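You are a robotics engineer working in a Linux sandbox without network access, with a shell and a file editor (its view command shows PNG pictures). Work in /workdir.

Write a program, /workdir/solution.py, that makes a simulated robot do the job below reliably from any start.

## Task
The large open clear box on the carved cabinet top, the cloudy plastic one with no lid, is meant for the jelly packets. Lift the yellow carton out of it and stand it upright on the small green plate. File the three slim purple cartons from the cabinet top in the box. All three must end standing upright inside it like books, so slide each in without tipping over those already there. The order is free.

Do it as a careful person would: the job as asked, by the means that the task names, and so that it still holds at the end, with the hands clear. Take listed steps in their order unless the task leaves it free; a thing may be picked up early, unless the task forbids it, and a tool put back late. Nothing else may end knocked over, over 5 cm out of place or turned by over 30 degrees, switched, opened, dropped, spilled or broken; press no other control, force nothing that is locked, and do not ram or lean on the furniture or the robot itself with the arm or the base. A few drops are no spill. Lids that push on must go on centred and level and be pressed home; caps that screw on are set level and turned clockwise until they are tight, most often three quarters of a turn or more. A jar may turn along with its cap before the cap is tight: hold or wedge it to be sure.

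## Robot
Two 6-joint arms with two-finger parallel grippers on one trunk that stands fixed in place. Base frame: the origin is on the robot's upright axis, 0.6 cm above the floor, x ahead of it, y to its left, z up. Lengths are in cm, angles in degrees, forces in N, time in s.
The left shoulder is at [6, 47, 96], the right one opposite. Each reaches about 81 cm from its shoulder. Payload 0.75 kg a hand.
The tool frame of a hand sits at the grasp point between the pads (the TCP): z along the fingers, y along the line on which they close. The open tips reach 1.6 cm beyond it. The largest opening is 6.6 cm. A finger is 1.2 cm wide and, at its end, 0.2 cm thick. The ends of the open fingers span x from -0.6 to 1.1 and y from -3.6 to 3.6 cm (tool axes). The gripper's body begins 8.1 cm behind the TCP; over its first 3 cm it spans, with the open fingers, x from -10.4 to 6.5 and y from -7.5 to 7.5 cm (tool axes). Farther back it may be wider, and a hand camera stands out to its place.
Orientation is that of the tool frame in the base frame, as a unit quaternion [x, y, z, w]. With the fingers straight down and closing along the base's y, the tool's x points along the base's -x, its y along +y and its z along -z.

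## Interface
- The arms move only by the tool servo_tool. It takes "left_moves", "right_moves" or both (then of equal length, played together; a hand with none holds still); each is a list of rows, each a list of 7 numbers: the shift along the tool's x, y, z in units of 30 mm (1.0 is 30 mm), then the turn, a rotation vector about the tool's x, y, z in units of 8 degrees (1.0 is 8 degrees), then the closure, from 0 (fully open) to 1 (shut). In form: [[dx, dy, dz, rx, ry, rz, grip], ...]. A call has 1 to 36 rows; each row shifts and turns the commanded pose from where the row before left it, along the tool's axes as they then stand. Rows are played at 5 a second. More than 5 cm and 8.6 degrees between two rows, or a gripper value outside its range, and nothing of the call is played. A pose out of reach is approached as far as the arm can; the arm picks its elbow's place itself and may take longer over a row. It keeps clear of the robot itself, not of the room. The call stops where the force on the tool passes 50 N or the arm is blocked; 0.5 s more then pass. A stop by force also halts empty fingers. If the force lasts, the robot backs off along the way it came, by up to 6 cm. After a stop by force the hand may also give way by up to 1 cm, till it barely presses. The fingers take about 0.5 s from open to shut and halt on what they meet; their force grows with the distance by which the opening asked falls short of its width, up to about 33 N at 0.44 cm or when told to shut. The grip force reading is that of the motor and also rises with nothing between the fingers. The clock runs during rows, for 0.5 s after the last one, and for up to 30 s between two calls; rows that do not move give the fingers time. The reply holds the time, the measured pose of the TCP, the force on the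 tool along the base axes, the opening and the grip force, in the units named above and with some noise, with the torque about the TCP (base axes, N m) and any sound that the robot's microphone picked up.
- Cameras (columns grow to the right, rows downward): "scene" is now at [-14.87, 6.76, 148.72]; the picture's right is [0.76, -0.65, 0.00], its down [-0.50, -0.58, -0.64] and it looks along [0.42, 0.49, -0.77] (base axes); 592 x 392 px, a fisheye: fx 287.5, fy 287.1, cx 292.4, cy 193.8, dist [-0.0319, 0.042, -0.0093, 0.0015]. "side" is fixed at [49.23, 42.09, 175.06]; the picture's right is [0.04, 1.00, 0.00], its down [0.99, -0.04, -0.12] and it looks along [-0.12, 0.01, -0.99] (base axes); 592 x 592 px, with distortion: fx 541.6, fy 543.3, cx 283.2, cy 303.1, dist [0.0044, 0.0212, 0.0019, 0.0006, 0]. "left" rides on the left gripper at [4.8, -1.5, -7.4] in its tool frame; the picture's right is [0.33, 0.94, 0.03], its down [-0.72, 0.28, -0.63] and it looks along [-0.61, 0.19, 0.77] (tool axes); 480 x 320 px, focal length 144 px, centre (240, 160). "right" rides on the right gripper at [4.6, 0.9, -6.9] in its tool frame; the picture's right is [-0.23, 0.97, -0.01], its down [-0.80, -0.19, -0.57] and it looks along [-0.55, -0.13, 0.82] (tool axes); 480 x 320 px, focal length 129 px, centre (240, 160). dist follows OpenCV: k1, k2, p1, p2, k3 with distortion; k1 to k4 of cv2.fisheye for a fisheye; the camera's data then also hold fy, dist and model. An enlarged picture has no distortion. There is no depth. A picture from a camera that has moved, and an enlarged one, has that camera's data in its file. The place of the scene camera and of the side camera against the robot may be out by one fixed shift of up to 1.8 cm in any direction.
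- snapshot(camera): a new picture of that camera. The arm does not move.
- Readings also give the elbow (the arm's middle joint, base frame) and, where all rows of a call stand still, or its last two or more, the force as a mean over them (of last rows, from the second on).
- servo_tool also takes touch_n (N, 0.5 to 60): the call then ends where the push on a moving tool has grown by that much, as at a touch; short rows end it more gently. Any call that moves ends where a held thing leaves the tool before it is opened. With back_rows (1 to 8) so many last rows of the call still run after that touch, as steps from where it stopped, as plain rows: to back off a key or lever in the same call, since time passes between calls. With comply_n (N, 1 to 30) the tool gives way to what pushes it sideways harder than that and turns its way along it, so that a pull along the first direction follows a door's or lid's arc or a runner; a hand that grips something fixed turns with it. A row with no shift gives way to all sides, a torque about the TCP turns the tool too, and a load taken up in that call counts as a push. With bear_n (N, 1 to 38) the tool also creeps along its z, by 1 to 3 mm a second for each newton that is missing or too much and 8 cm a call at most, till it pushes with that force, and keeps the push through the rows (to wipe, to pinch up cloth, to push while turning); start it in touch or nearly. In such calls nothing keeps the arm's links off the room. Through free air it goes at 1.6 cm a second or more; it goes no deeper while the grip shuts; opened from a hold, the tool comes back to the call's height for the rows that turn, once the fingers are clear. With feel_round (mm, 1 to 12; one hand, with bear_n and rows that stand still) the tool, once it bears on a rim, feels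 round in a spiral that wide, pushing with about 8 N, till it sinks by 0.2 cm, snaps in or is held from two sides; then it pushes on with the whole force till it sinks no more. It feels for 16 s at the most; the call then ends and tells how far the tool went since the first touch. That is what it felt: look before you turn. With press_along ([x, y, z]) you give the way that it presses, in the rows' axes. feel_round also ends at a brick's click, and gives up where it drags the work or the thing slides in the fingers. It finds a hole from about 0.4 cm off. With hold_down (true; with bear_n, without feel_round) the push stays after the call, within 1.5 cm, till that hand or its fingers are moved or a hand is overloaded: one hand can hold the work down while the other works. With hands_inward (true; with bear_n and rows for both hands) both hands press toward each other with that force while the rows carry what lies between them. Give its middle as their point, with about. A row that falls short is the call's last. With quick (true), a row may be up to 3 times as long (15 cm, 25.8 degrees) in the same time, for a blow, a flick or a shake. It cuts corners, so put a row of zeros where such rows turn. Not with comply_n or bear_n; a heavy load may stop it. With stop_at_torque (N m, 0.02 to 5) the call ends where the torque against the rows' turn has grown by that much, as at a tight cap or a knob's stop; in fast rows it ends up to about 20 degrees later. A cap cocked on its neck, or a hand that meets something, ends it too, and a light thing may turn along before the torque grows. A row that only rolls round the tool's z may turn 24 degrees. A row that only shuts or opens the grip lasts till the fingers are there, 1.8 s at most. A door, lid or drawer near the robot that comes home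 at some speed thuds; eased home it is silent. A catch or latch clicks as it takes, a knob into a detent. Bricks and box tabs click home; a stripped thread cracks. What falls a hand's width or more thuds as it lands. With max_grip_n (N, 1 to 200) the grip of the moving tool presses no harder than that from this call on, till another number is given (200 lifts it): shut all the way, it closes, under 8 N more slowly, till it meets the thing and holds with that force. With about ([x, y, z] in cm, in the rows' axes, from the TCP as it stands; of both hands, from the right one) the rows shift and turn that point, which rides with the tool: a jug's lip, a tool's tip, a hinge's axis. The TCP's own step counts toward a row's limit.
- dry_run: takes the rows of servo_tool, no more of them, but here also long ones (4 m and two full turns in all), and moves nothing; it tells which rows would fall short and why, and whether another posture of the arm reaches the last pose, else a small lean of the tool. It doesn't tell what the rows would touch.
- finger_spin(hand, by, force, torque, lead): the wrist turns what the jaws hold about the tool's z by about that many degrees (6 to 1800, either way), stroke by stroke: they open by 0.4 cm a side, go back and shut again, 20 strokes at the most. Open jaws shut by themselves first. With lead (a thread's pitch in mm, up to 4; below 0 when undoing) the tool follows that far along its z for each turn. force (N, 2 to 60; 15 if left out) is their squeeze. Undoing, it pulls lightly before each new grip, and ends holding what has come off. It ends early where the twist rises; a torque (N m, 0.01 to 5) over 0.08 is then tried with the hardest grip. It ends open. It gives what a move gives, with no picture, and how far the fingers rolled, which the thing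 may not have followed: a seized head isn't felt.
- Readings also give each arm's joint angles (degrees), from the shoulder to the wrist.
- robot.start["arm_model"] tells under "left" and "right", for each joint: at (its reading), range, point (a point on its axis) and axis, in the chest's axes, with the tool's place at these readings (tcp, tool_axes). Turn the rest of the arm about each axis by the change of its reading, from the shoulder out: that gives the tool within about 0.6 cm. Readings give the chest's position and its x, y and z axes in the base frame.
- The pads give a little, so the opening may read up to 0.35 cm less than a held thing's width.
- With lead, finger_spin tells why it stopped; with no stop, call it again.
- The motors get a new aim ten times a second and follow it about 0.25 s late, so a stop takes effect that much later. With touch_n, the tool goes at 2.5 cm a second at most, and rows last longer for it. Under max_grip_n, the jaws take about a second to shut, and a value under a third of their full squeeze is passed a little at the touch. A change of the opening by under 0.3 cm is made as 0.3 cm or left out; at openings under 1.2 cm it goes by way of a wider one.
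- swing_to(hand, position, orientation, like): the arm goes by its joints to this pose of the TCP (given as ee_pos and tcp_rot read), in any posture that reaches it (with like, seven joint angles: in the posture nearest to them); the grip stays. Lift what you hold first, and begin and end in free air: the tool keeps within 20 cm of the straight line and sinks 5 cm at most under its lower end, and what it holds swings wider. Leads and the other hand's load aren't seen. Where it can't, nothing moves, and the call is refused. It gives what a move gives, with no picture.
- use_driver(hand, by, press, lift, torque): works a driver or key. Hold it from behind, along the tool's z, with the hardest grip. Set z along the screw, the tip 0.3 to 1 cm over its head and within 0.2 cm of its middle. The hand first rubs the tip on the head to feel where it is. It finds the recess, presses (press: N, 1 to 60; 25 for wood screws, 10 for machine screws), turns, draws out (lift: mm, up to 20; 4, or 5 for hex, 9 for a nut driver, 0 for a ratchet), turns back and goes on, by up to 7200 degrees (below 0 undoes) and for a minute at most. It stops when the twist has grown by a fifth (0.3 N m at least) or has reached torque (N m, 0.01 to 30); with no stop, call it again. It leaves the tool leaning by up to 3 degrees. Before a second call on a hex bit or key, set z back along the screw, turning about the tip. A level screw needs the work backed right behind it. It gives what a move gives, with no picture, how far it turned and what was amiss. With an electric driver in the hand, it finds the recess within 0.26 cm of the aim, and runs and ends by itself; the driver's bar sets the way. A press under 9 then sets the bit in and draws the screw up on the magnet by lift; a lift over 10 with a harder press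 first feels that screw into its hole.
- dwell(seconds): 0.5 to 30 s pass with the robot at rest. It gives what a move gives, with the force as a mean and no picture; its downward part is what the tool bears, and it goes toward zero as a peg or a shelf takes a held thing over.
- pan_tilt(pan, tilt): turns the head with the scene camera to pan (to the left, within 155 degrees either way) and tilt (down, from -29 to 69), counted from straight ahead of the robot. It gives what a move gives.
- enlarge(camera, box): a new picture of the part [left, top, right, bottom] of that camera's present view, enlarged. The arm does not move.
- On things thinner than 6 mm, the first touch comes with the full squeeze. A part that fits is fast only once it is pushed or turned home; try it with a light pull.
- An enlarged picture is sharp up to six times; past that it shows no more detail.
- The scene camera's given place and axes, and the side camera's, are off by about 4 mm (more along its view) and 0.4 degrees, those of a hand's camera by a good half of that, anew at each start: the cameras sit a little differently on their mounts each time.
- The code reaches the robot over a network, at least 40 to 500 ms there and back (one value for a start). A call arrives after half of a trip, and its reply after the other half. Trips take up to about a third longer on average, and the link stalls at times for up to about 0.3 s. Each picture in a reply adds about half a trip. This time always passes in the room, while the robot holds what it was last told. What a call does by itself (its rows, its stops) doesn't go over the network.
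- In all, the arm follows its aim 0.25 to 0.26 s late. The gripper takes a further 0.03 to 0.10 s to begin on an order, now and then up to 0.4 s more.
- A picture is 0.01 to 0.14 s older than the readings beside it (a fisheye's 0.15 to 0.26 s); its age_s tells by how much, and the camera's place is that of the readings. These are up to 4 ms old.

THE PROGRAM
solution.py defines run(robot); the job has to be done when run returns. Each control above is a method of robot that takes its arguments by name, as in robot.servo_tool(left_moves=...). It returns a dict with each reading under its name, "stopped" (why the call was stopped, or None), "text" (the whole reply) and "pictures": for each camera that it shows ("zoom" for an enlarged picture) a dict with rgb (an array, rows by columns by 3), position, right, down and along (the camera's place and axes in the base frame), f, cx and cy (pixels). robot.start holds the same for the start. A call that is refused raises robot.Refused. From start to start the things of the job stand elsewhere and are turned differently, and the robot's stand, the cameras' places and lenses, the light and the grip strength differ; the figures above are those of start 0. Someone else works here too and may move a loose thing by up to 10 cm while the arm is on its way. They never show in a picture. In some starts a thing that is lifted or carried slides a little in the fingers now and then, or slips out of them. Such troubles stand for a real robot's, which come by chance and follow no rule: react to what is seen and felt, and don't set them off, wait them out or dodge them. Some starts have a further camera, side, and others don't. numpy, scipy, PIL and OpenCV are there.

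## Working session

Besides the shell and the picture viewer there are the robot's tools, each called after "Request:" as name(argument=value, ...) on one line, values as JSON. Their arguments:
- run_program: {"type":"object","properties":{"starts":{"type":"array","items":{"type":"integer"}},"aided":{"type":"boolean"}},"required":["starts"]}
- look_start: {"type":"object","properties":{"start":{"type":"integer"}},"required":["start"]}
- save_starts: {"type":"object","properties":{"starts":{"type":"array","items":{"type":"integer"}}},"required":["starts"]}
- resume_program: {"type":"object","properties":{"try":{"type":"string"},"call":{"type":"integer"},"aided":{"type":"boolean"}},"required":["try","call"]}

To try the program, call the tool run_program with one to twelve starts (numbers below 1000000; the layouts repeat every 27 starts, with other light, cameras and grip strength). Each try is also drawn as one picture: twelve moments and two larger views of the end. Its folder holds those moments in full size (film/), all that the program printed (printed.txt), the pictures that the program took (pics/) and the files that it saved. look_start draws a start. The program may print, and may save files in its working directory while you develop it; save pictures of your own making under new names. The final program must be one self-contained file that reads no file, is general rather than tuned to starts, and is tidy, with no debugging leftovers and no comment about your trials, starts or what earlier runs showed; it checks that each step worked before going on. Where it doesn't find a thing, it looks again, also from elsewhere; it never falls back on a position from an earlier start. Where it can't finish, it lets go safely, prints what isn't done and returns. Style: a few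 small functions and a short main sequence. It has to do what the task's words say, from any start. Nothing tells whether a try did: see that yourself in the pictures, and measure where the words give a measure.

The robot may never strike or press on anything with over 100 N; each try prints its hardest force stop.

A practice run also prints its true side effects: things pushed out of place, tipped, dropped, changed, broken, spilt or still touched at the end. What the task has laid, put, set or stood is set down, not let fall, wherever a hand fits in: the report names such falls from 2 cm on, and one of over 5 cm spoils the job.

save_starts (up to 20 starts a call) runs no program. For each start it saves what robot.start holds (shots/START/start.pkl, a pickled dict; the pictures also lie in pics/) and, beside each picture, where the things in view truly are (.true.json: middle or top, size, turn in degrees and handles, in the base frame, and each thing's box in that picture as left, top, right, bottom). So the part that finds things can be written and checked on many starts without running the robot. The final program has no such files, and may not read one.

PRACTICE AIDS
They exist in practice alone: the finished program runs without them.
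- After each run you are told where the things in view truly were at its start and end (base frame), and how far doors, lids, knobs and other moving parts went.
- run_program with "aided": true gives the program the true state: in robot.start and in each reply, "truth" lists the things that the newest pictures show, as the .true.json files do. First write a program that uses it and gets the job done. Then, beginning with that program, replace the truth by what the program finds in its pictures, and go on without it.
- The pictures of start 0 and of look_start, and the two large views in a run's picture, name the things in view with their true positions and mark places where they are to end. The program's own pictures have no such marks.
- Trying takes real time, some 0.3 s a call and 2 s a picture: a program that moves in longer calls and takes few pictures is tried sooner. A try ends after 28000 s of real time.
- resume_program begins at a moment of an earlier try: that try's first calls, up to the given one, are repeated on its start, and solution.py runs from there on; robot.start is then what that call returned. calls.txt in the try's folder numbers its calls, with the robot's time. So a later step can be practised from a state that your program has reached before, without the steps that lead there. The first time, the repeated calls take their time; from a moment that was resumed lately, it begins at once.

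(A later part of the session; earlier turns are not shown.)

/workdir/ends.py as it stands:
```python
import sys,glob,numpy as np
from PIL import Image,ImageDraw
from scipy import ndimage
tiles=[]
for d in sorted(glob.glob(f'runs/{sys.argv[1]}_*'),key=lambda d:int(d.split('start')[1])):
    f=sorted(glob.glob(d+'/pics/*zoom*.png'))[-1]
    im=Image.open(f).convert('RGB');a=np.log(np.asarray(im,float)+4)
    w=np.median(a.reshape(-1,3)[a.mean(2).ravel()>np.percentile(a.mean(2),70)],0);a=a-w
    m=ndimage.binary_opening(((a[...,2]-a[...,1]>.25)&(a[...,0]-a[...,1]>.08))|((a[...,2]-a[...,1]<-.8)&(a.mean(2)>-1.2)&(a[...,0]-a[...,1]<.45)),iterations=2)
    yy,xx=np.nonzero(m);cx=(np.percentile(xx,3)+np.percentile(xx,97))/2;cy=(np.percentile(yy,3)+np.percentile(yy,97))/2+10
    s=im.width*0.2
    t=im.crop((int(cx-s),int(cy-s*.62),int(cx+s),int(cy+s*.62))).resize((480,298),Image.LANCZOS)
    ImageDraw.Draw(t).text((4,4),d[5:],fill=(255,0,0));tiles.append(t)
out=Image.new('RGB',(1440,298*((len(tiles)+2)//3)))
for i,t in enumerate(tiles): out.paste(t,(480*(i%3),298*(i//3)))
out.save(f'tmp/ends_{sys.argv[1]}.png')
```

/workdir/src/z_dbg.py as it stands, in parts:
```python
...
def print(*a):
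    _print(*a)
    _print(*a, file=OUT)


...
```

View /workdir/tmp/ends_021.png

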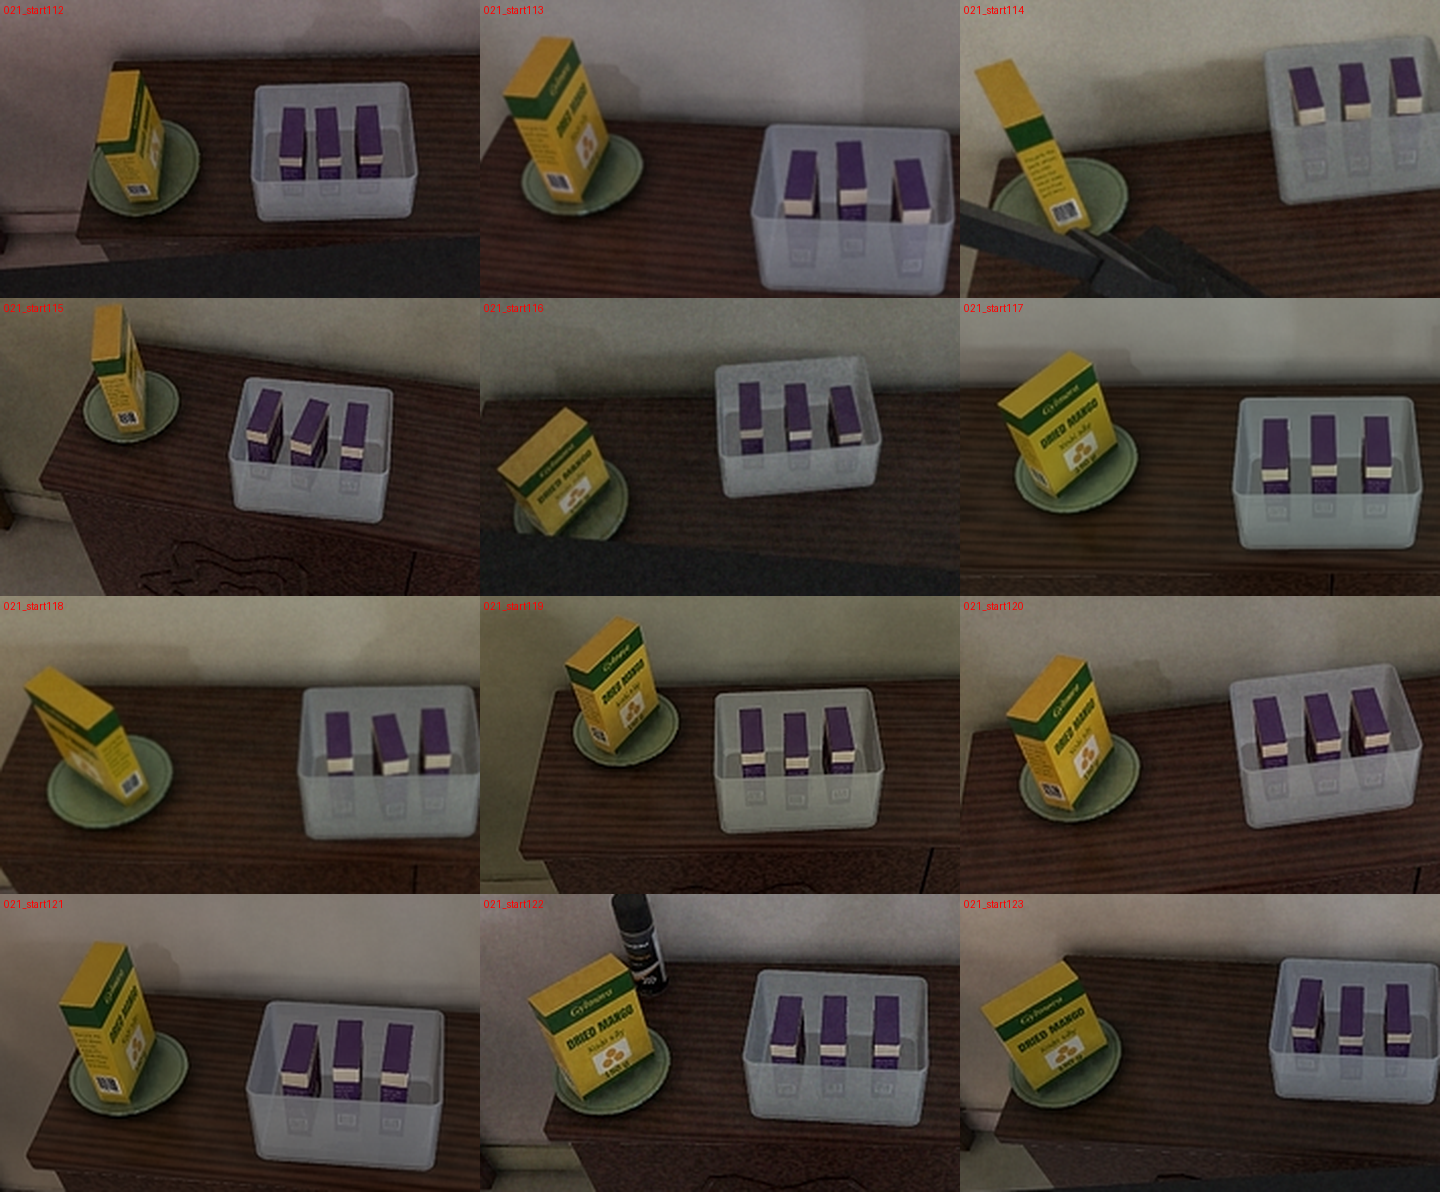

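Request:
run_program(starts=[124,125,126,133,134,137,148,523,777,4001,31415,900001])

```text
start 124: the program ran to its end; ended at 193 s after 120 calls; force stops 0; side effects: none; picture: runs/022_start124/film.png
truly, at the start (base frame, cm): dried mango box middle [38.7, 52.6, 75.5], turned -134.0 degrees; small plate middle [8.4, 72.2, 67.9], turned 134.0 degrees; jelly powder box middle [25.6, 59.0, 72.5], turned 43.0 degrees; jelly powder box middle [66.4, 29.6, 72.5], turned 176.0 degrees; jelly powder box middle [50.8, 40.5, 72.5], turned -42.0 degrees; food box middle [38.7, 52.6, 72.9], turned -44.0 degrees
truly, at the end (base frame, cm): dried mango box middle [8.3, 72.6, 76.5], turned -90.0 degrees; small plate middle [8.3, 72.6, 67.9], turned 134.0 degrees; jelly powder box middle [33.3, 55.6, 73.0], turned 46.0 degrees; jelly powder box middle [42.9, 48.3, 73.0], turned -134.0 degrees; jelly powder box middle [38.6, 52.3, 73.0], turned 47.0 degrees
truly, parts that move: carved cabinet right door turns from 0 (shut) to 100 (open) degrees: 0 at the start, 0 to 0 on the way, 0 at the end; carved cabinet left door turns from 0 (shut) to 100 (open) degrees: 0 at the start, 0 to 0 on the way, 0 at the end

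start 125: the program ran to its end; ended at 241 s after 150 calls; force stops 0; side effects: none; picture: runs/022_start125/film.png
truly, at the start (base frame, cm): dried mango box middle [47.8, 13.4, 75.3], turned 180.0 degrees; small plate middle [48.6, 43.7, 67.8], turned 170.0 degrees; jelly powder box middle [44.0, 30.6, 72.4], turned 163.0 degrees; food box top [47.8, 13.4, 67.2], turned -90.0 degrees; jelly powder box middle [50.8, -27.1, 72.4], turned 168.0 degrees; jelly powder box middle [47.7, -5.6, 72.4], turned 79.0 degrees; food box middle [47.8, 13.4, 72.7], turned -90.0 degrees; sesame oil bottle middle [64.3, -17.8, 78.4], turned -56.0 degrees
truly, at the end (base frame, cm): dried mango box middle [48.5, 43.1, 76.1], turned 168.0 degrees; small plate middle [48.5, 43.4, 67.8], turned 170.0 degrees; jelly powder box middle [47.5, 18.9, 72.8], turned 178.0 degrees; jelly powder box middle [47.0, 5.8, 72.8], turned -6.0 degrees; jelly powder box middle [47.9, 11.9, 72.8], turned 176.0 degrees
truly, parts that move: carved cabinet left door turns from 0 (shut) to 100 (open) degrees: 0 at the start, 0 to 0 on the way, 0 at the end; carved cabinet right door turns from 0 (shut) to 100 (open) degrees: 0 at the start, 0 to 0 on the way, 0 at the end

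start 126: the program ran to its end; ended at 211 s after 124 calls; force stops 0; side effects: none; picture: runs/022_start126/film.png
truly, at the start (base frame, cm): dried mango box middle [49.5, 3.3, 73.1], turned -174.0 degrees; small plate middle [46.0, 39.0, 65.7], turned -178.0 degrees; jelly powder box middle [50.2, 20.2, 70.2], turned -1.0 degrees; food box top [49.5, 3.3, 65.2], turned -84.0 degrees; jelly powder box middle [53.6, -22.6, 70.2], turned 115.0 degrees; jelly powder box middle [54.6, -15.1, 70.2], turned 173.0 degrees; food box middle [49.5, 3.3, 70.5], turned -84.0 degrees; salted plums jar middle [63.0, 30.8, 70.7], turned 164.0 degrees; red wine bottle middle [67.1, -34.9, 78.4], turned -18.0 degrees; vase middle [60.5, -48.4, 74.7], turned -178.0 degrees
truly, at the end (base frame, cm): dried mango box middle [46.2, 39.0, 73.9], turned 150.0 degrees; small plate middle [46.3, 39.0, 65.7], turned -177.0 degrees; jelly powder box middle [49.6, 9.9, 70.6], turned 6.0 degrees; food box top [50.4, 3.6, 65.2], turned -84.0 degrees; jelly powder box middle [50.0, 4.0, 70.6], turned -168.0 degrees; jelly powder box middle [51.0, -2.4, 70.6], turned -170.0 degrees
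truly, parts that move: carved cabinet left door turns from 0 (shut) to 100 (open) degrees: 0 at the start, 0 to 0 on the way, 0 at the end; carved cabinet right door turns from 0 (shut) to 100 (open) degrees: 0 at the start, 0 to 0 on the way, 0 at the end

start 133: the program ran to its end; ended at 233 s after 157 calls; force stops 0; side effects: none; picture: runs/022_start133/film.png
truly, at the start (base frame, cm): dried mango box middle [54.5, -9.1, 80.2], turned 173.0 degrees; small plate middle [64.3, 22.5, 72.0], turned 0.0 degrees; jelly powder box middle [57.6, 7.6, 77.0], turned 177.0 degrees; jelly powder box middle [59.9, -35.0, 77.0], turned -105.0 degrees; jelly powder box middle [50.2, -30.8, 77.0], turned -172.0 degrees; food box middle [54.5, -9.1, 77.3], turned -97.0 degrees
truly, at the end (base frame, cm): dried mango box middle [65.4, 22.3, 81.0], turned -11.0 degrees; small plate middle [65.4, 22.5, 72.0], turned 1.0 degrees; jelly powder box middle [53.9, -2.8, 77.4], turned 173.0 degrees; jelly powder box middle [54.4, -15.8, 77.4], turned 172.0 degrees; jelly powder box middle [55.1, -9.2, 77.4], turned 173.0 degrees
truly, parts that move: carved cabinet right door turns from 0 (shut) to 100 (open) degrees: 0 at the start, 0 to 0 on the way, 0 at the end; carved cabinet left door turns from 0 (shut) to 100 (open) degrees: 0 at the start, 0 to 0 on the way, 0 at the end

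start 134: the program ran to its end; ended at 304 s after 155 calls; force stops 0; side effects: none; picture: runs/022_start134/film.png
truly, at the start (base frame, cm): dried mango box middle [50.5, -10.2, 68.0], turned 175.0 degrees; small plate middle [55.8, 26.6, 61.1], turned 67.0 degrees; jelly powder box middle [50.6, 6.3, 65.3], turned 54.0 degrees; food box top [50.5, -10.2, 60.6], turned -95.0 degrees; jelly powder box middle [58.5, -39.0, 65.3], turned 75.0 degrees; jelly powder box middle [47.5, -38.7, 65.3], turned -122.0 degrees; food box middle [50.5, -10.2, 65.6], turned -95.0 degrees; vase middle [45.0, -58.8, 69.5], turned 179.0 degrees
truly, at the end (base frame, cm): dried mango box middle [56.6, 26.5, 68.7], turned -98.0 degrees; small plate middle [56.2, 26.6, 61.1], turned 65.0 degrees; jelly powder box middle [50.8, -8.9, 65.7], turned -2.0 degrees; jelly powder box middle [50.1, -2.9, 65.7], turned -4.0 degrees; jelly powder box middle [49.3, -15.4, 65.7], turned 175.0 degrees
truly, parts that move: carved cabinet left door turns from 0 (shut) to 100 (open) degrees: 0 at the start, 0 to 0 on the way, 0 at the end; carved cabinet right door turns from 0 (shut) to 100 (open) degrees: 0 at the start, 0 to 0 on the way, 0 at the end

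start 137: the program ran to its end; ended at 213 s after 120 calls; force stops 0; side effects: none; picture: runs/022_start137/film.png
truly, at the start (base frame, cm): dried mango box middle [55.2, 7.5, 76.2], turned -177.0 degrees; small plate middle [60.4, 38.9, 68.5], turned 143.0 degrees; jelly powder box middle [60.1, 23.8, 73.2], turned -126.0 degrees; jelly powder box middle [61.5, -28.1, 73.2], turned -43.0 degrees; jelly powder box middle [49.6, -9.7, 73.2], turned -34.0 degrees; food box middle [55.2, 7.5, 73.6], turned -87.0 degrees; toilet roll middle [68.4, -15.2, 72.7], turned 156.0 degrees
truly, at the end (base frame, cm): dried mango box middle [60.8, 38.9, 77.0], turned 170.0 degrees; small plate middle [60.7, 38.7, 68.5], turned 144.0 degrees; jelly powder box middle [54.5, 13.1, 73.7], turned -179.0 degrees; jelly powder box middle [54.2, 1.8, 73.7], turned 14.0 degrees; jelly powder box middle [55.0, 6.5, 73.7], turned 1.0 degrees
truly, parts that move: carved cabinet left door turns from 0 (shut) to 100 (open) degrees: 0 at the start, 0 to 0 on the way, 0 at the end; carved cabinet right door turns from 0 (shut) to 100 (open) degrees: 0 at the start, 0 to 0 on the way, 0 at the end

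start 148: the program ran to its end; ended at 296 s after 178 calls; force stops 0; side effects: none; picture: runs/022_start148/film.png
truly, at the start (base frame, cm): dried mango box middle [51.5, 12.2, 81.5], turned -176.0 degrees; small plate middle [53.5, 44.3, 73.3], turned -65.0 degrees; jelly powder box middle [54.0, 29.1, 78.3], turned 20.0 degrees; jelly powder box middle [55.6, -25.9, 78.3], turned 23.0 degrees; jelly powder box middle [59.6, -6.9, 78.3], turned 136.0 degrees; food box middle [51.5, 12.2, 78.6], turned -86.0 degrees
truly, at the end (base frame, cm): dried mango box middle [53.9, 44.7, 82.3], turned -179.0 degrees; small plate middle [53.9, 44.4, 73.3], turned -67.0 degrees; jelly powder box middle [50.8, 18.5, 78.8], turned -3.0 degrees; food box top [51.1, 12.2, 72.7], turned -87.0 degrees; jelly powder box middle [52.9, 12.6, 78.8], turned -177.0 degrees; jelly powder box middle [51.2, 6.8, 78.8], turned -177.0 degrees
truly, parts that move: carved cabinet left door turns from 0 (shut) to 100 (open) degrees: 0 at the start, 0 to 0 on the way, 0 at the end; carved cabinet right door turns from 0 (shut) to 100 (open) degrees: 0 at the start, 0 to 0 on the way, 0 at the end
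Trying again: the purple carton has been moved

start 523: the program ran to its end; ended at 194 s after 121 calls; force stops 0; side effects: none; picture: runs/022_start523/film.png
truly, at the start (base frame, cm): dried mango box middle [54.5, -4.7, 78.3], turned 176.0 degrees; small plate middle [58.3, 33.2, 70.4], turned -142.0 degrees; jelly powder box middle [52.2, 12.8, 75.2], turned 150.0 degrees; food box top [54.5, -4.7, 69.8], turned -94.0 degrees; jelly powder box middle [61.4, -22.7, 75.2], turned 124.0 degrees; jelly powder box middle [50.2, -24.0, 75.2], turned -178.0 degrees; food box middle [54.5, -4.7, 75.5], turned -94.0 degrees; vase middle [50.4, -55.7, 80.0], turned -161.0 degrees
truly, at the end (base frame, cm): dried mango box middle [58.7, 33.5, 78.9], turned -120.0 degrees; small plate middle [58.7, 33.5, 70.4], turned -143.0 degrees; jelly powder box middle [54.7, 1.7, 75.6], turned -179.0 degrees; jelly powder box middle [54.1, -10.2, 75.6], turned 178.0 degrees; jelly powder box middle [53.5, -4.5, 75.6], turned -178.0 degrees
truly, parts that move: carved cabinet right door turns from 0 (shut) to 100 (open) degrees: 0 at the start, 0 to 0 on the way, 0 at the end; carved cabinet left door turns from 0 (shut) to 100 (open) degrees: 0 at the start, 0 to 0 on the way, 0 at the end

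start 777: the program ran to its end; ended at 278 s after 168 calls; force stops 0; side effects: none; picture: runs/022_start777/film.png
truly, at the start (base frame, cm): dried mango box middle [56.2, 20.2, 79.8], turned -179.0 degrees; small plate middle [52.5, 50.6, 71.7], turned 63.0 degrees; jelly powder box middle [49.9, 36.4, 76.7], turned 36.0 degrees; jelly powder box middle [56.6, -21.4, 76.7], turned 19.0 degrees; jelly powder box middle [61.6, -9.1, 76.7], turned 22.0 degrees; food box middle [56.2, 20.2, 77.0], turned -89.0 degrees; sea salt jar middle [71.4, 42.4, 75.6], turned 39.0 degrees
truly, at the end (base frame, cm): dried mango box middle [52.9, 50.7, 80.7], turned -170.0 degrees; small plate middle [52.9, 50.6, 71.7], turned 63.0 degrees; jelly powder box middle [56.3, 26.1, 77.1], turned 5.0 degrees; jelly powder box middle [56.8, 13.5, 77.1], turned -175.0 degrees; jelly powder box middle [56.4, 20.0, 77.1], turned -178.0 degrees
truly, parts that move: carved cabinet left door turns from 0 (shut) to 100 (open) degrees: 0 at the start, 0 to 0 on the way, 0 at the end; carved cabinet right door turns from 0 (shut) to 100 (open) degrees: 0 at the start, 0 to 0 on the way, 0 at the end

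start 4001: the program ran to its end; ended at 310 s after 170 calls; force stops 0; side effects: none; picture: runs/022_start4001/film.png
truly, at the start (base frame, cm): dried mango box middle [51.8, 6.4, 84.7], turned -178.0 degrees; small plate middle [58.9, 46.0, 76.1], turned -163.0 degrees; jelly powder box middle [45.2, 27.0, 81.3], turned 89.0 degrees; food box top [51.8, 6.4, 75.5], turned -88.0 degrees; jelly powder box middle [54.3, -30.0, 81.3], turned 135.0 degrees; jelly powder box middle [60.0, -17.5, 81.3], turned 14.0 degrees; food box middle [51.8, 6.4, 81.7], turned -88.0 degrees; rock sugar jar middle [69.5, -27.3, 80.2], turned -50.0 degrees
truly, at the end (base frame, cm): dried mango box middle [59.2, 45.8, 85.5], turned 179.0 degrees; small plate middle [59.2, 46.0, 76.1], turned -163.0 degrees; jelly powder box middle [51.4, 11.8, 81.8], turned 176.0 degrees; food box top [51.6, 5.9, 75.5], turned -86.0 degrees; jelly powder box middle [53.1, 6.0, 81.8], turned -171.0 degrees; jelly powder box middle [52.1, -0.7, 81.8], turned 6.0 degrees
truly, parts that move: carved cabinet left door turns from 0 (shut) to 100 (open) degrees: 0 at the start, 0 to 0 on the way, 0 at the end; second shower gel bottle flip lid turns from 0 (shut) to 150 (open) degrees: -0 at the start, -0 to -0 on the way, -0 at the end; carved cabinet right door turns from 0 (shut) to 100 (open) degrees: 0 at the start, 0 to 0 on the way, 0 at the end
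Trying again: the left arm stopped in row 7 (left hand): the held thing left the tool; the commanded pose is now the measured one
Trying again: the purple carton has slid to the fingertips
Trying again: the right arm stopped in row 7 (right hand): the held thing left the tool; the commanded pose is now the measured one

start 31415: the program ran to its end; ended at 218 s after 128 calls; force stops 0; side effects: none; picture: runs/022_start31415/film.png
truly, at the start (base frame, cm): dried mango box middle [49.6, -5.7, 76.1], turned 175.0 degrees; small plate middle [51.9, 26.1, 68.4], turned 110.0 degrees; jelly powder box middle [62.1, 9.9, 73.1], turned 6.0 degrees; food box top [49.6, -5.7, 67.9], turned -95.0 degrees; jelly powder box middle [53.0, -42.8, 73.1], turned 40.0 degrees; jelly powder box middle [59.0, -30.1, 73.1], turned -80.0 degrees; food box middle [49.6, -5.7, 73.4], turned -95.0 degrees; lid middle [69.0, 22.5, 82.3], turned -100.0 degrees; deodorant can middle [69.0, 22.5, 75.4], turned -100.0 degrees; vase middle [41.8, -61.3, 77.8], turned 140.0 degrees
truly, at the end (base frame, cm): dried mango box middle [52.0, 25.8, 76.9], turned 179.0 degrees; small plate middle [52.0, 26.0, 68.4], turned 110.0 degrees; jelly powder box middle [49.2, 1.5, 73.5], turned -6.0 degrees; jelly powder box middle [49.6, -4.5, 73.5], turned -4.0 degrees; jelly powder box middle [48.9, -10.8, 73.5], turned 177.0 degrees
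truly, parts that move: carved cabinet right door turns from 0 (shut) to 100 (open) degrees: 0 at the start, 0 to 0 on the way, 0 at the end; carved cabinet left door turns from 0 (shut) to 100 (open) degrees: 0 at the start, 0 to 0 on the way, 0 at the end

start 900001: the program ran to its end; ended at 211 s after 122 calls; force stops 0; side effects: none; picture: runs/022_start900001/film.png
truly, at the start (base frame, cm): dried mango box middle [54.5, -4.7, 78.3], turned 176.0 degrees; small plate middle [58.3, 33.2, 70.4], turned -142.0 degrees; jelly powder box middle [52.2, 12.8, 75.2], turned 150.0 degrees; jelly powder box middle [61.4, -22.7, 75.2], turned 124.0 degrees; jelly powder box middle [50.2, -24.0, 75.2], turned -178.0 degrees; food box middle [54.5, -4.7, 75.5], turned -94.0 degrees
truly, at the end (base frame, cm): dried mango box middle [58.3, 33.2, 79.1], turned -131.0 degrees; small plate middle [58.3, 33.2, 70.4], turned -142.0 degrees; jelly powder box middle [55.1, 1.8, 75.6], turned 180.0 degrees; jelly powder box middle [53.5, -4.7, 75.6], turned -179.0 degrees; jelly powder box middle [53.9, -10.6, 75.6], turned 178.0 degrees
truly, parts that move: carved cabinet right door turns from 0 (shut) to 100 (open) degrees: 0 at the start, 0 to 0 on the way, 0 at the end; carved cabinet left door turns from 0 (shut) to 100 (open) degrees: 0 at the start, 0 to 0 on the way, 0 at the end
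```

```bash
cd /workdir && python3 ends.py 022 && grep -c . runs/02[012]_*/printed.txt | grep -v ':0' ; cat runs/02[012]_*/printed.txt | sed 's/the \(left\|right\) arm stopped in row . (.* hand)//' | sort | uniq -c; cmp solution.py runs/022_start124/solution.py && cmp solution.py runs/020_start100/solution.py && echo same; grep -n '#' solution.py; grep -n -i 'truth\|\.true\|pickle\|imwrite\|imread' solution.py
```

```text
runs/020_start105/printed.txt:1
runs/020_start110/printed.txt:1
runs/021_start120/printed.txt:1
runs/021_start122/printed.txt:2
runs/021_start123/printed.txt:3
runs/022_start148/printed.txt:1
runs/022_start4001/printed.txt:3
      6 Trying again: : the held thing left the tool; the commanded pose is now the measured one
      1 Trying again: something has been moved
      1 Trying again: the purple carton has been moved
      4 Trying again: the purple carton has slid to the fingertips
same
19:# Usual length, width and height of the things; the pictures give the sizes at hand.
24:# The cartons' print: a band round the head and a hem on the broad faces, in shares of the height from the top.
27:FLOOR = {"box": 0.45, "plate": 0.9}  # over the cabinet top
28:TALLEST = 26  # taken for a bystander whose top can't be made out
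38:# ---------------------------------------------------------------- geometry
136:DECK = Thing("deck", np.array([-10.0, 0, 83.5]), 0.0, np.array([56.0, 121, 4]))  # the robot's own platform
139:# ---------------------------------------------------------------- seeing
156:        for kind in BANDS:  # lettering and labels count as the colour around them
416:# ---------------------------------------------------------------- arms
445:        self.grasp = self.load = None  # the hand's pose in the frame of a held carton, and its foot in the hand's
565:# ---------------------------------------------------------------- planning
764:    for angles, pose in ((first, start), (last, goal)):  # the hand can't roll on past facing its own shoulder
786:# ---------------------------------------------------------------- the scene
915:# ---------------------------------------------------------------- measuring a carton
980:# ---------------------------------------------------------------- looking about
1042:# ---------------------------------------------------------------- handling
1079:    if not arm.holds(carton):  # a carton that stands askew in the jaws comes round once its foot is free
```

View /workdir/tmp/ends_022.png

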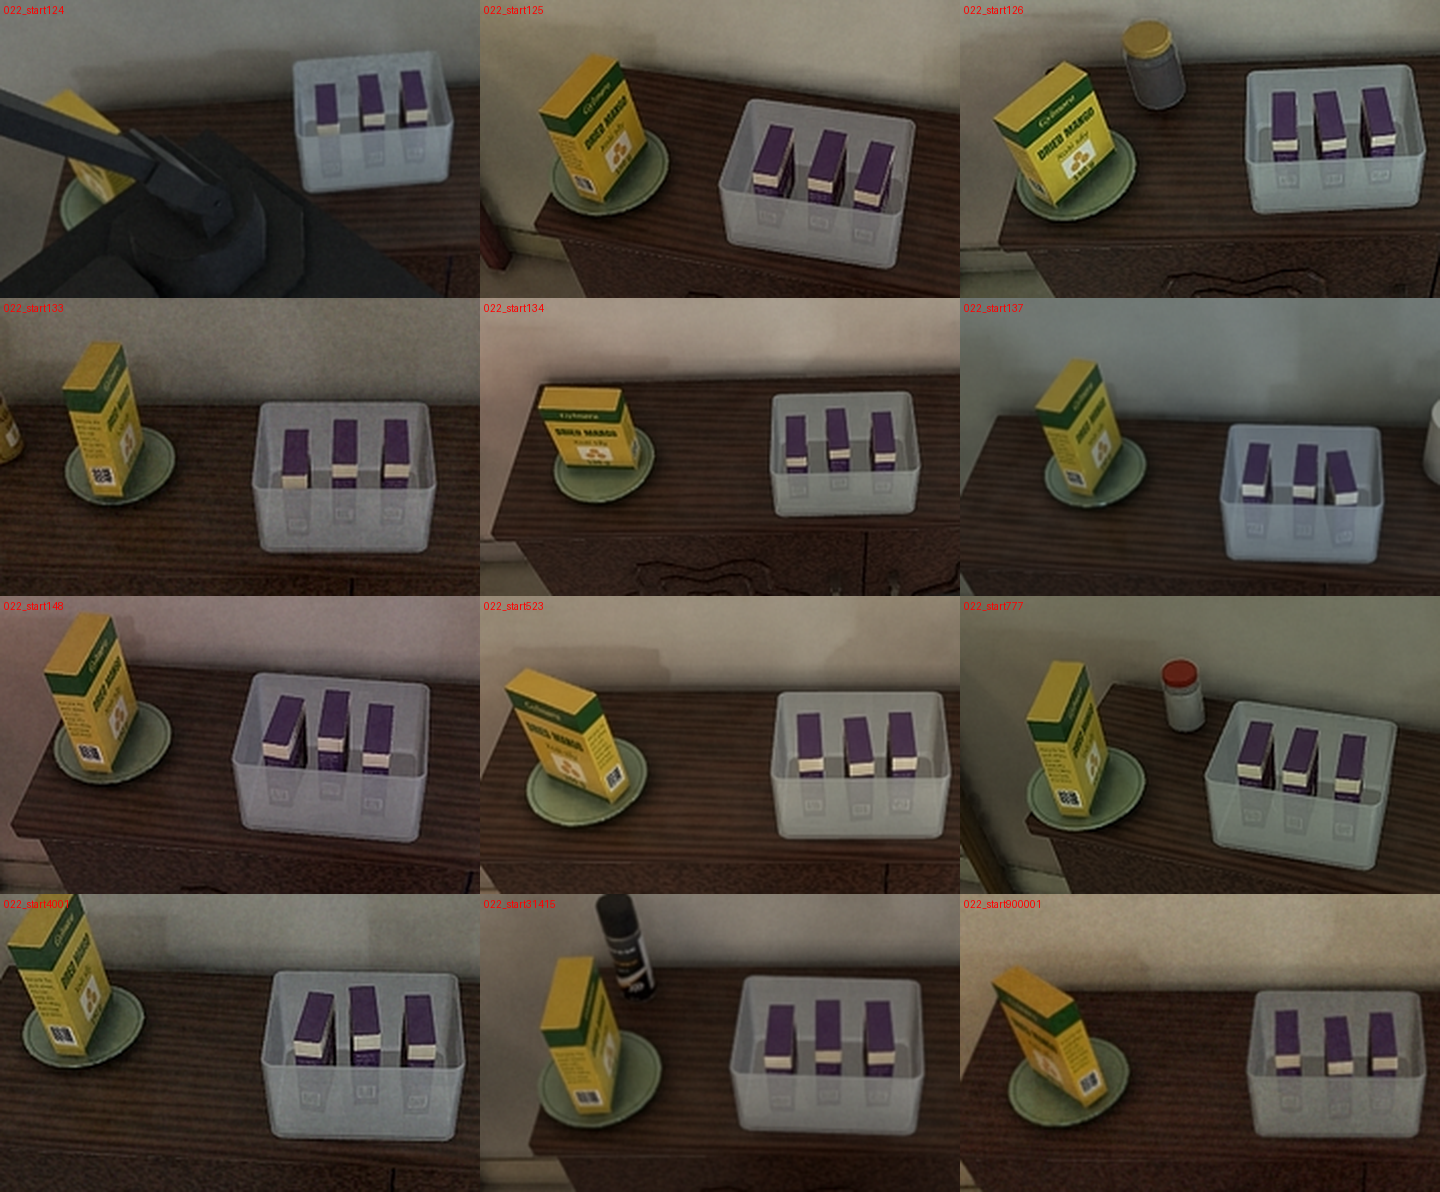

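```bash
cd /workdir && ls runs | grep -E '^01[6-9]' && head -3 runs/019*/calls.txt && sed -n 1,30p tmp/exp2.py && grep -n "SCENE\|TRANSFER\|Trying" runs/016_start74/dbg.txt | cut -c1-150
```

```text
016_start72
016_start74
016_start76
016_start79
017_start74
018_start74
019_start74
1 3.2 s servo_tool
2 7.4 s servo_tool
3 9.1 s pan_tilt


def run(robot):
    robot = Spy(robot)
    r = robot.snapshot(camera="scene")
    import pickle as pk
    start = dict(robot.start)
    start["pictures"] = {s: robot.snapshot(camera=s)["pictures"][s] for s in ("left", "right")}
    robot.start = start
    def state(tag):
        robot.snapshot(camera="right"); T = STATE["truth"]
        robot.enlarge(camera="scene", box=[300, 170, 440, 290])
        t = min([t for t in T + STATE["truth"] if t["name"][:5] == "jelly"], key=lambda t: norm(np.array(t["centre"]) - [38, -21, 58]))
        _print(tag, {k: t[k] for k in ("centre", "yaw", "tilt", "foot_top_z")}, arm.opening, arm.pose[:3, 3], arm.pose[:3, 3] - arm.aim[:3, 3], arm.lift)
        return t
    arm = Arm(robot, "right")
    t = state("start")
    c = np.array(t["centre"]); u = spin([0, 0, t["yaw"] + 90]).apply([1, 0, 0]); u *= -np.sign(u[0])
    w = np.cross(UP, u); w *= -np.sign(w[1])
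    corner = c + u * 9.7 / 2 + w * 7.5 / 2
    d = -unit(u + w)
    g = frame(corner + d * 1.6 + UP * 1.6, tool_turn(bearing(d), 0, 0))
    _print(arm.spare_reach(g), arm.wrist_joints(g))
    arm.closure = 0.0
    try:
        arm.follow([raised(g, 18), raised(g, 4)], 4)
        arm.steer(raised(g, 2.5), 3); state("above")
        arm.steer(g, 2); state("at")
        arm.closure = 1.0; arm.play([np.zeros(6)] * 2, max_grip_n=6); state("shut")
        for h in (2, 4, 8):
3:SCENE #10 pur [ 45.7 -25.7  59.5] 38 q1.88 E[ 6.2 -2.6 -7.3] 1 | pur [40.  20.8 59.5] -1 q1.79 E[ 5.2  2.3 -7.3] 4 | pur [ 49.  -15.5  59.5] 127 q1.
21:SCENE #16 pur [ 40.9 -23.9  65.6] 37 q2.11 E[ 1.4 -0.8 -1.2] 0 | pur [35.7 19.1 65.6] -1 q2.03 E[ 0.9  0.6 -1.2] 4 | pur [ 44.  -14.5  65.6] 128 q2
23:TRANSFER yellow [36.71  4.03 70.6 ] -1.6 left 5.0 0.0 to [43.14 32.24 71.05] -20.0 6.16
76:SCENE #42 pur [ 40.9 -23.9  65.9] 38 q2.11 E[ 1.4 -0.8 -0.9] 1 | pur [ 44.  -14.5  65.9] 129 q1.97 E[ 1.5 -0.5 -0.9] 5 | pur [35.7 19.1 65.9] -1 q1
78:TRANSFER purple [35.68 19.12 65.89] -1.09 left 0.0 -4.0 to [36.96  9.93 66.34] -1.97 6.8
84:Trying again: the purple carton doesn't stand where it should
86:SCENE #47 pur [ 40.9 -23.9  65.9] 37 q2.11 E[ 1.4 -0.8 -0.9] 0 | pur [ 44.  -14.5  65.9] 128 q1.99 E[ 1.5 -0.5 -0.9] 4 | pur [35.7 19.1 65.9] -1 q1
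88:TRANSFER purple [35.68 19.12 65.89] -1.3 left 0.0 -4.0 to [36.96  9.93 66.34] -1.98 6.79
146:SCENE #75 pur [ 40.9 -23.9  66.2] 37 q2.12 E[ 1.4 -0.8 -0.6] 0 | pur [ 44.  -14.5  66.2] 128 q1.99 E[ 1.5 -0.5 -0.6] 4 | pur [37.  10.  66.6] -2 q
148:TRANSFER purple [ 40.93 -23.94  66.17] 37.48 right 5.0 0.0 to [35.84 -1.53 66.62] -1.88 7.5
154:Trying again: the purple carton has been moved
156:SCENE #80 pur [ 44.  -14.5  66.2] 129 q2.00 E[ 1.5 -0.5 -0.6] 5 | pur [37.  10.  66.6] -2 q1.92 E[ 0.9  0.3 -0.5] 0 | pur [ 40.9 -23.9  66.2] 37 q
158:TRANSFER purple [ 40.94 -23.94  66.17] 37.48 right 5.0 0.0 to [35.84 -1.53 66.62] -1.87 7.5
167:Trying again: the purple carton has been moved
169:SCENE #85 pur [ 44.  -14.5  66.2] 129 q2.00 E[ 1.5 -0.5 -0.6] 5 | pur [37.  10.  66.6] -2 q1.93 E[ 0.9  0.3 -0.5] 0 | pur [ 40.9 -23.9  66.2] 37 q
171:TRANSFER purple [ 40.93 -23.95  66.17] 37.46 right 5.0 0.0 to [35.84 -1.53 66.62] -1.89 7.5
193:Trying again: the right arm stopped in row 8 (right hand): the held thing left the tool; the commanded pose is now the measured one
195:SCENE #98 pur [ 44.  -14.4  66.2] 127 q1.98 E[ 1.5 -0.5 -0.6] 2 | pur [37.  10.  66.6] -2 q1.92 E[ 0.9  0.3 -0.5] 0 | pur [ 35.9 -21.2  66.2] 158 
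197:TRANSFER purple [ 35.87 -21.18  66.16] 337.85 right 5.0 0.0 to [35.84 -1.52 66.61] -1.89 7.74
205:Trying again: the purple carton doesn't stand where it should
207:SCENE #103 pur [ 44.  -14.4  66.2] 127 q1.95 E[ 1.5 -0.5 -0.6] 2 | pur [37.  10.  66.6] -2 q1.92 E[ 0.9  0.3 -0.5] 0 | pur [ 34.8 -18.4  66.2] 68 
209:TRANSFER purple [ 34.84 -18.38  66.16] 67.75 right 5.0 0.0 to [35.84 -1.52 66.61] -1.87 7.51
217:Trying again: the purple carton doesn't stand where it should
219:SCENE #108 pur [ 44.  -14.4  66.2] 127 q1.93 E[ 1.5 -0.5 -0.6] 2 | pur [37.  10.  66.6] -2 q1.92 E[ 0.9  0.3 -0.5] 0 | pur [ 34.9 -18.3  66.2] 68 
221:TRANSFER purple [ 34.88 -18.25  66.16] 68.44 right -5.0 0.0 to [35.83 -1.52 66.61] 178.13 9.02
243:Trying again: the right hand doesn't hold the purple carton
245:SCENE #121 pur [37.  10.  64.1] -2 q1.92 E[ 0.9  0.3 -3.1] 0 | pur [ 44.1 -14.2  63.6] 129 q1.92 E[ 1.5 -0.5 -3.1] 2 | pur [ 36.4 -21.3  63.6] 159
247:TRANSFER purple [ 36.39 -21.29  63.63] 339.24 right 10.0 0.0 to [35.84 -1.52 64.08] -1.86 10.19
256:Trying again: the purple carton has been moved
258:SCENE #126 pur [ 44.1 -14.3  63.6] 129 q1.93 E[ 1.5 -0.6 -3.1] 2 | pur [37.  10.  64.1] -2 q1.93 E[ 0.9  0.3 -3.1] 0 | pur [ 36.4 -21.3  63.6] 159
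260:TRANSFER purple [ 44.08 -14.25  63.63] 128.8 right 10.0 0.0 to [35.84 -1.52 64.08] -1.87 10.65
321:SCENE #157 pur [36.5 -1.3 65.7] -1 q1.96 E[ 1.  -0.  -1.5] 1 | pur [37.   9.3 65.7] -2 q1.95 E[ 0.9  0.2 -1.5] 1 | pur [ 36.2 -21.6  65.2] 156 q1.
323:TRANSFER purple [36.49 -1.32 65.67] -1.29 left 20.0 -8.0 to [35.99  4.04 65.67] -2.57 8.85
382:SCENE #186 pur [37.   9.7 66.3] -7 q1.77 E[ 0.8  0.3 -0.8] 2 | pur [36.   2.9 66.3] -3 q1.77 E[ 0.9  0.1 -0.8] 1 | pur [ 36.1 -21.6  65.9] 157 q1.
384:TRANSFER purple [ 36.15 -21.59  65.86] 336.5 right -10.0 0.0 to [36.39 -2.62 66.31] 177.44 8.85
393:Trying again: the purple carton has been moved
395:SCENE #191 pur [36.   2.9 66.3] -3 q1.96 E[ 0.9  0.1 -0.8] 1 | pur [37.   9.7 66.3] -7 q1.78 E[ 0.8  0.3 -0.8] 2 | pur [ 35.  -19.1  65.9] 66 q1.1
397:TRANSFER purple [ 35.02 -19.06  65.86] 66.39 right -10.0 0.0 to [36.39 -2.62 66.31] 177.42 8.83
419:Trying again: the right hand doesn't hold the purple carton
421:SCENE #204 pur [36.   2.9 64. ] -3 q1.96 E[ 0.9  0.1 -3.1] 1 | pur [37.   9.7 64. ] -7 q1.78 E[ 0.8  0.3 -3.1] 2 | pur [ 38.4 -17.7  63.6] 157 q1.
423:TRANSFER purple [ 38.38 -17.72  63.6 ] 337.16 right 10.0 0.0 to [35.69 -2.59 64.05] -2.58 8.87
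431:Trying again: the purple carton doesn't stand where it should
433:SCENE #209 pur [36.   2.9 64. ] -3 q1.96 E[ 0.9  0.1 -3.1] 1 | pur [37.   9.7 64. ] -7 q1.79 E[ 0.8  0.3 -3.1] 2 | pur [ 38.4 -17.7  63.6] 158 q1.
435:TRANSFER purple [ 38.37 -17.74  63.6 ] 338.04 right -10.0 0.0 to [35.69 -2.58 64.05] 177.45 9.99
444:Trying again: the purple carton has been moved
```

```bash
cd /workdir && sed -n 92,99p runs/016_start74/calls.txt && cmp solution.py tmp/final_v1.py && cat >> solution.py <<'E'


class Resumed:
    def __init__(self, robot):
        self._robot = robot
        self.start = dict(robot.start, pictures={s: robot.snapshot(camera=s)["pictures"][s] for s in ("left", "right")})

    def __getattr__(self, name):
        return getattr(self._robot, name)


_run = run


def run(robot):
    _run(Resumed(robot))
E
```

```text
92 229.5 s servo_tool
93 229.9 s snapshot
94 233.4 s servo_tool
95 234.8 s servo_tool
96 236.9 s servo_tool
97 241.0 s servo_tool
98 241.4 s enlarge
99 255.0 s servo_tool
```

Request:
resume_program(try="016_start74", call=97)

```text
start 74: the program ran to its end; ended at 684 s after 157 calls; force stops 0; side effects: jelly powder box tipped; jelly powder box was dropped, not set down; picture: runs/023_start74/film.png
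truly, at the start (base frame, cm): dried mango box middle [35.7, 3.9, 64.5], turned 178.0 degrees; small plate middle [42.2, 31.2, 57.9], turned -67.0 degrees; jelly powder box middle [34.8, 18.5, 61.9], turned 175.0 degrees; food box top [35.7, 3.9, 57.4], turned -92.0 degrees; jelly powder box middle [39.5, -23.1, 61.9], turned 37.0 degrees; jelly powder box middle [42.5, -14.0, 61.9], turned 124.0 degrees; food box middle [35.7, 3.9, 62.2], turned -92.0 degrees; kitchen roll middle [49.2, 48.9, 65.3], turned -63.0 degrees; vase middle [42.9, -45.6, 65.9], turned 128.0 degrees
truly, at the end (base frame, cm): dried mango box middle [42.6, 30.6, 65.3], turned 159.0 degrees; small plate middle [42.6, 30.7, 57.9], turned -67.0 degrees; jelly powder box middle [36.1, 9.9, 62.3], turned 175.0 degrees; food box top [35.7, 4.3, 57.4], turned -92.0 degrees; jelly powder box middle [38.4, -20.2, 58.5], turned 64.0 degrees; jelly powder box middle [35.9, 4.1, 62.3], turned 0.0 degrees
truly, parts that move: carved cabinet right door turns from 0 (shut) to 100 (open) degrees: 0 at the start, 0 to 0 on the way, 0 at the end; carved cabinet left door turns from 0 (shut) to 100 (open) degrees: 0 at the start, 0 to 0 on the way, 0 at the end
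Trying again: the purple carton has been moved
Trying again: the purple carton doesn't stand where it should
Trying again: the purple carton has been moved
Trying again: the purple carton doesn't stand where it should
Trying again: the purple carton doesn't stand where it should
Trying again: the purple carton doesn't stand upright
Trying again: the purple carton has been moved
Trying again: the purple carton doesn't stand where it should
Trying again: the purple carton doesn't stand where it should
Trying again: the purple carton has been moved
Trying again: the purple carton doesn't stand where it should
Trying again: the purple carton doesn't stand where it should
Trying again: the right hand doesn't hold the purple carton
Trying again: the purple carton doesn't stand where it should
Not done: a purple carton is not to be seen standing
```

```bash
cd /workdir && cp tmp/final_v1.py solution.py && for d in runs/02[012]_*; do cmp solution.py $d/solution.py || echo DIFF $d; done; ls -d runs/02[012]_* | wc -l; python3 -c "import solution; print(solution.run)"; tail -18 solution.py
```

```text
36
<function run at 0x7fca4ea5a200>


def report(scene):
    for kind in scene.missing():
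        print(f"Not done: a {NAMES[kind]} is not to be seen standing")
    for carton in scene.astray():
        print(f"Not done: a {NAMES[carton.kind]} is not in its place")


def run(robot):
    scene = Scene(robot)
    try:
        get_bearings(scene)
        move_cartons(scene)
        rest(scene, scene.arms)
    except (Trouble, robot.Refused) as trouble:
        print("Giving up:", trouble)
    report(scene)
```

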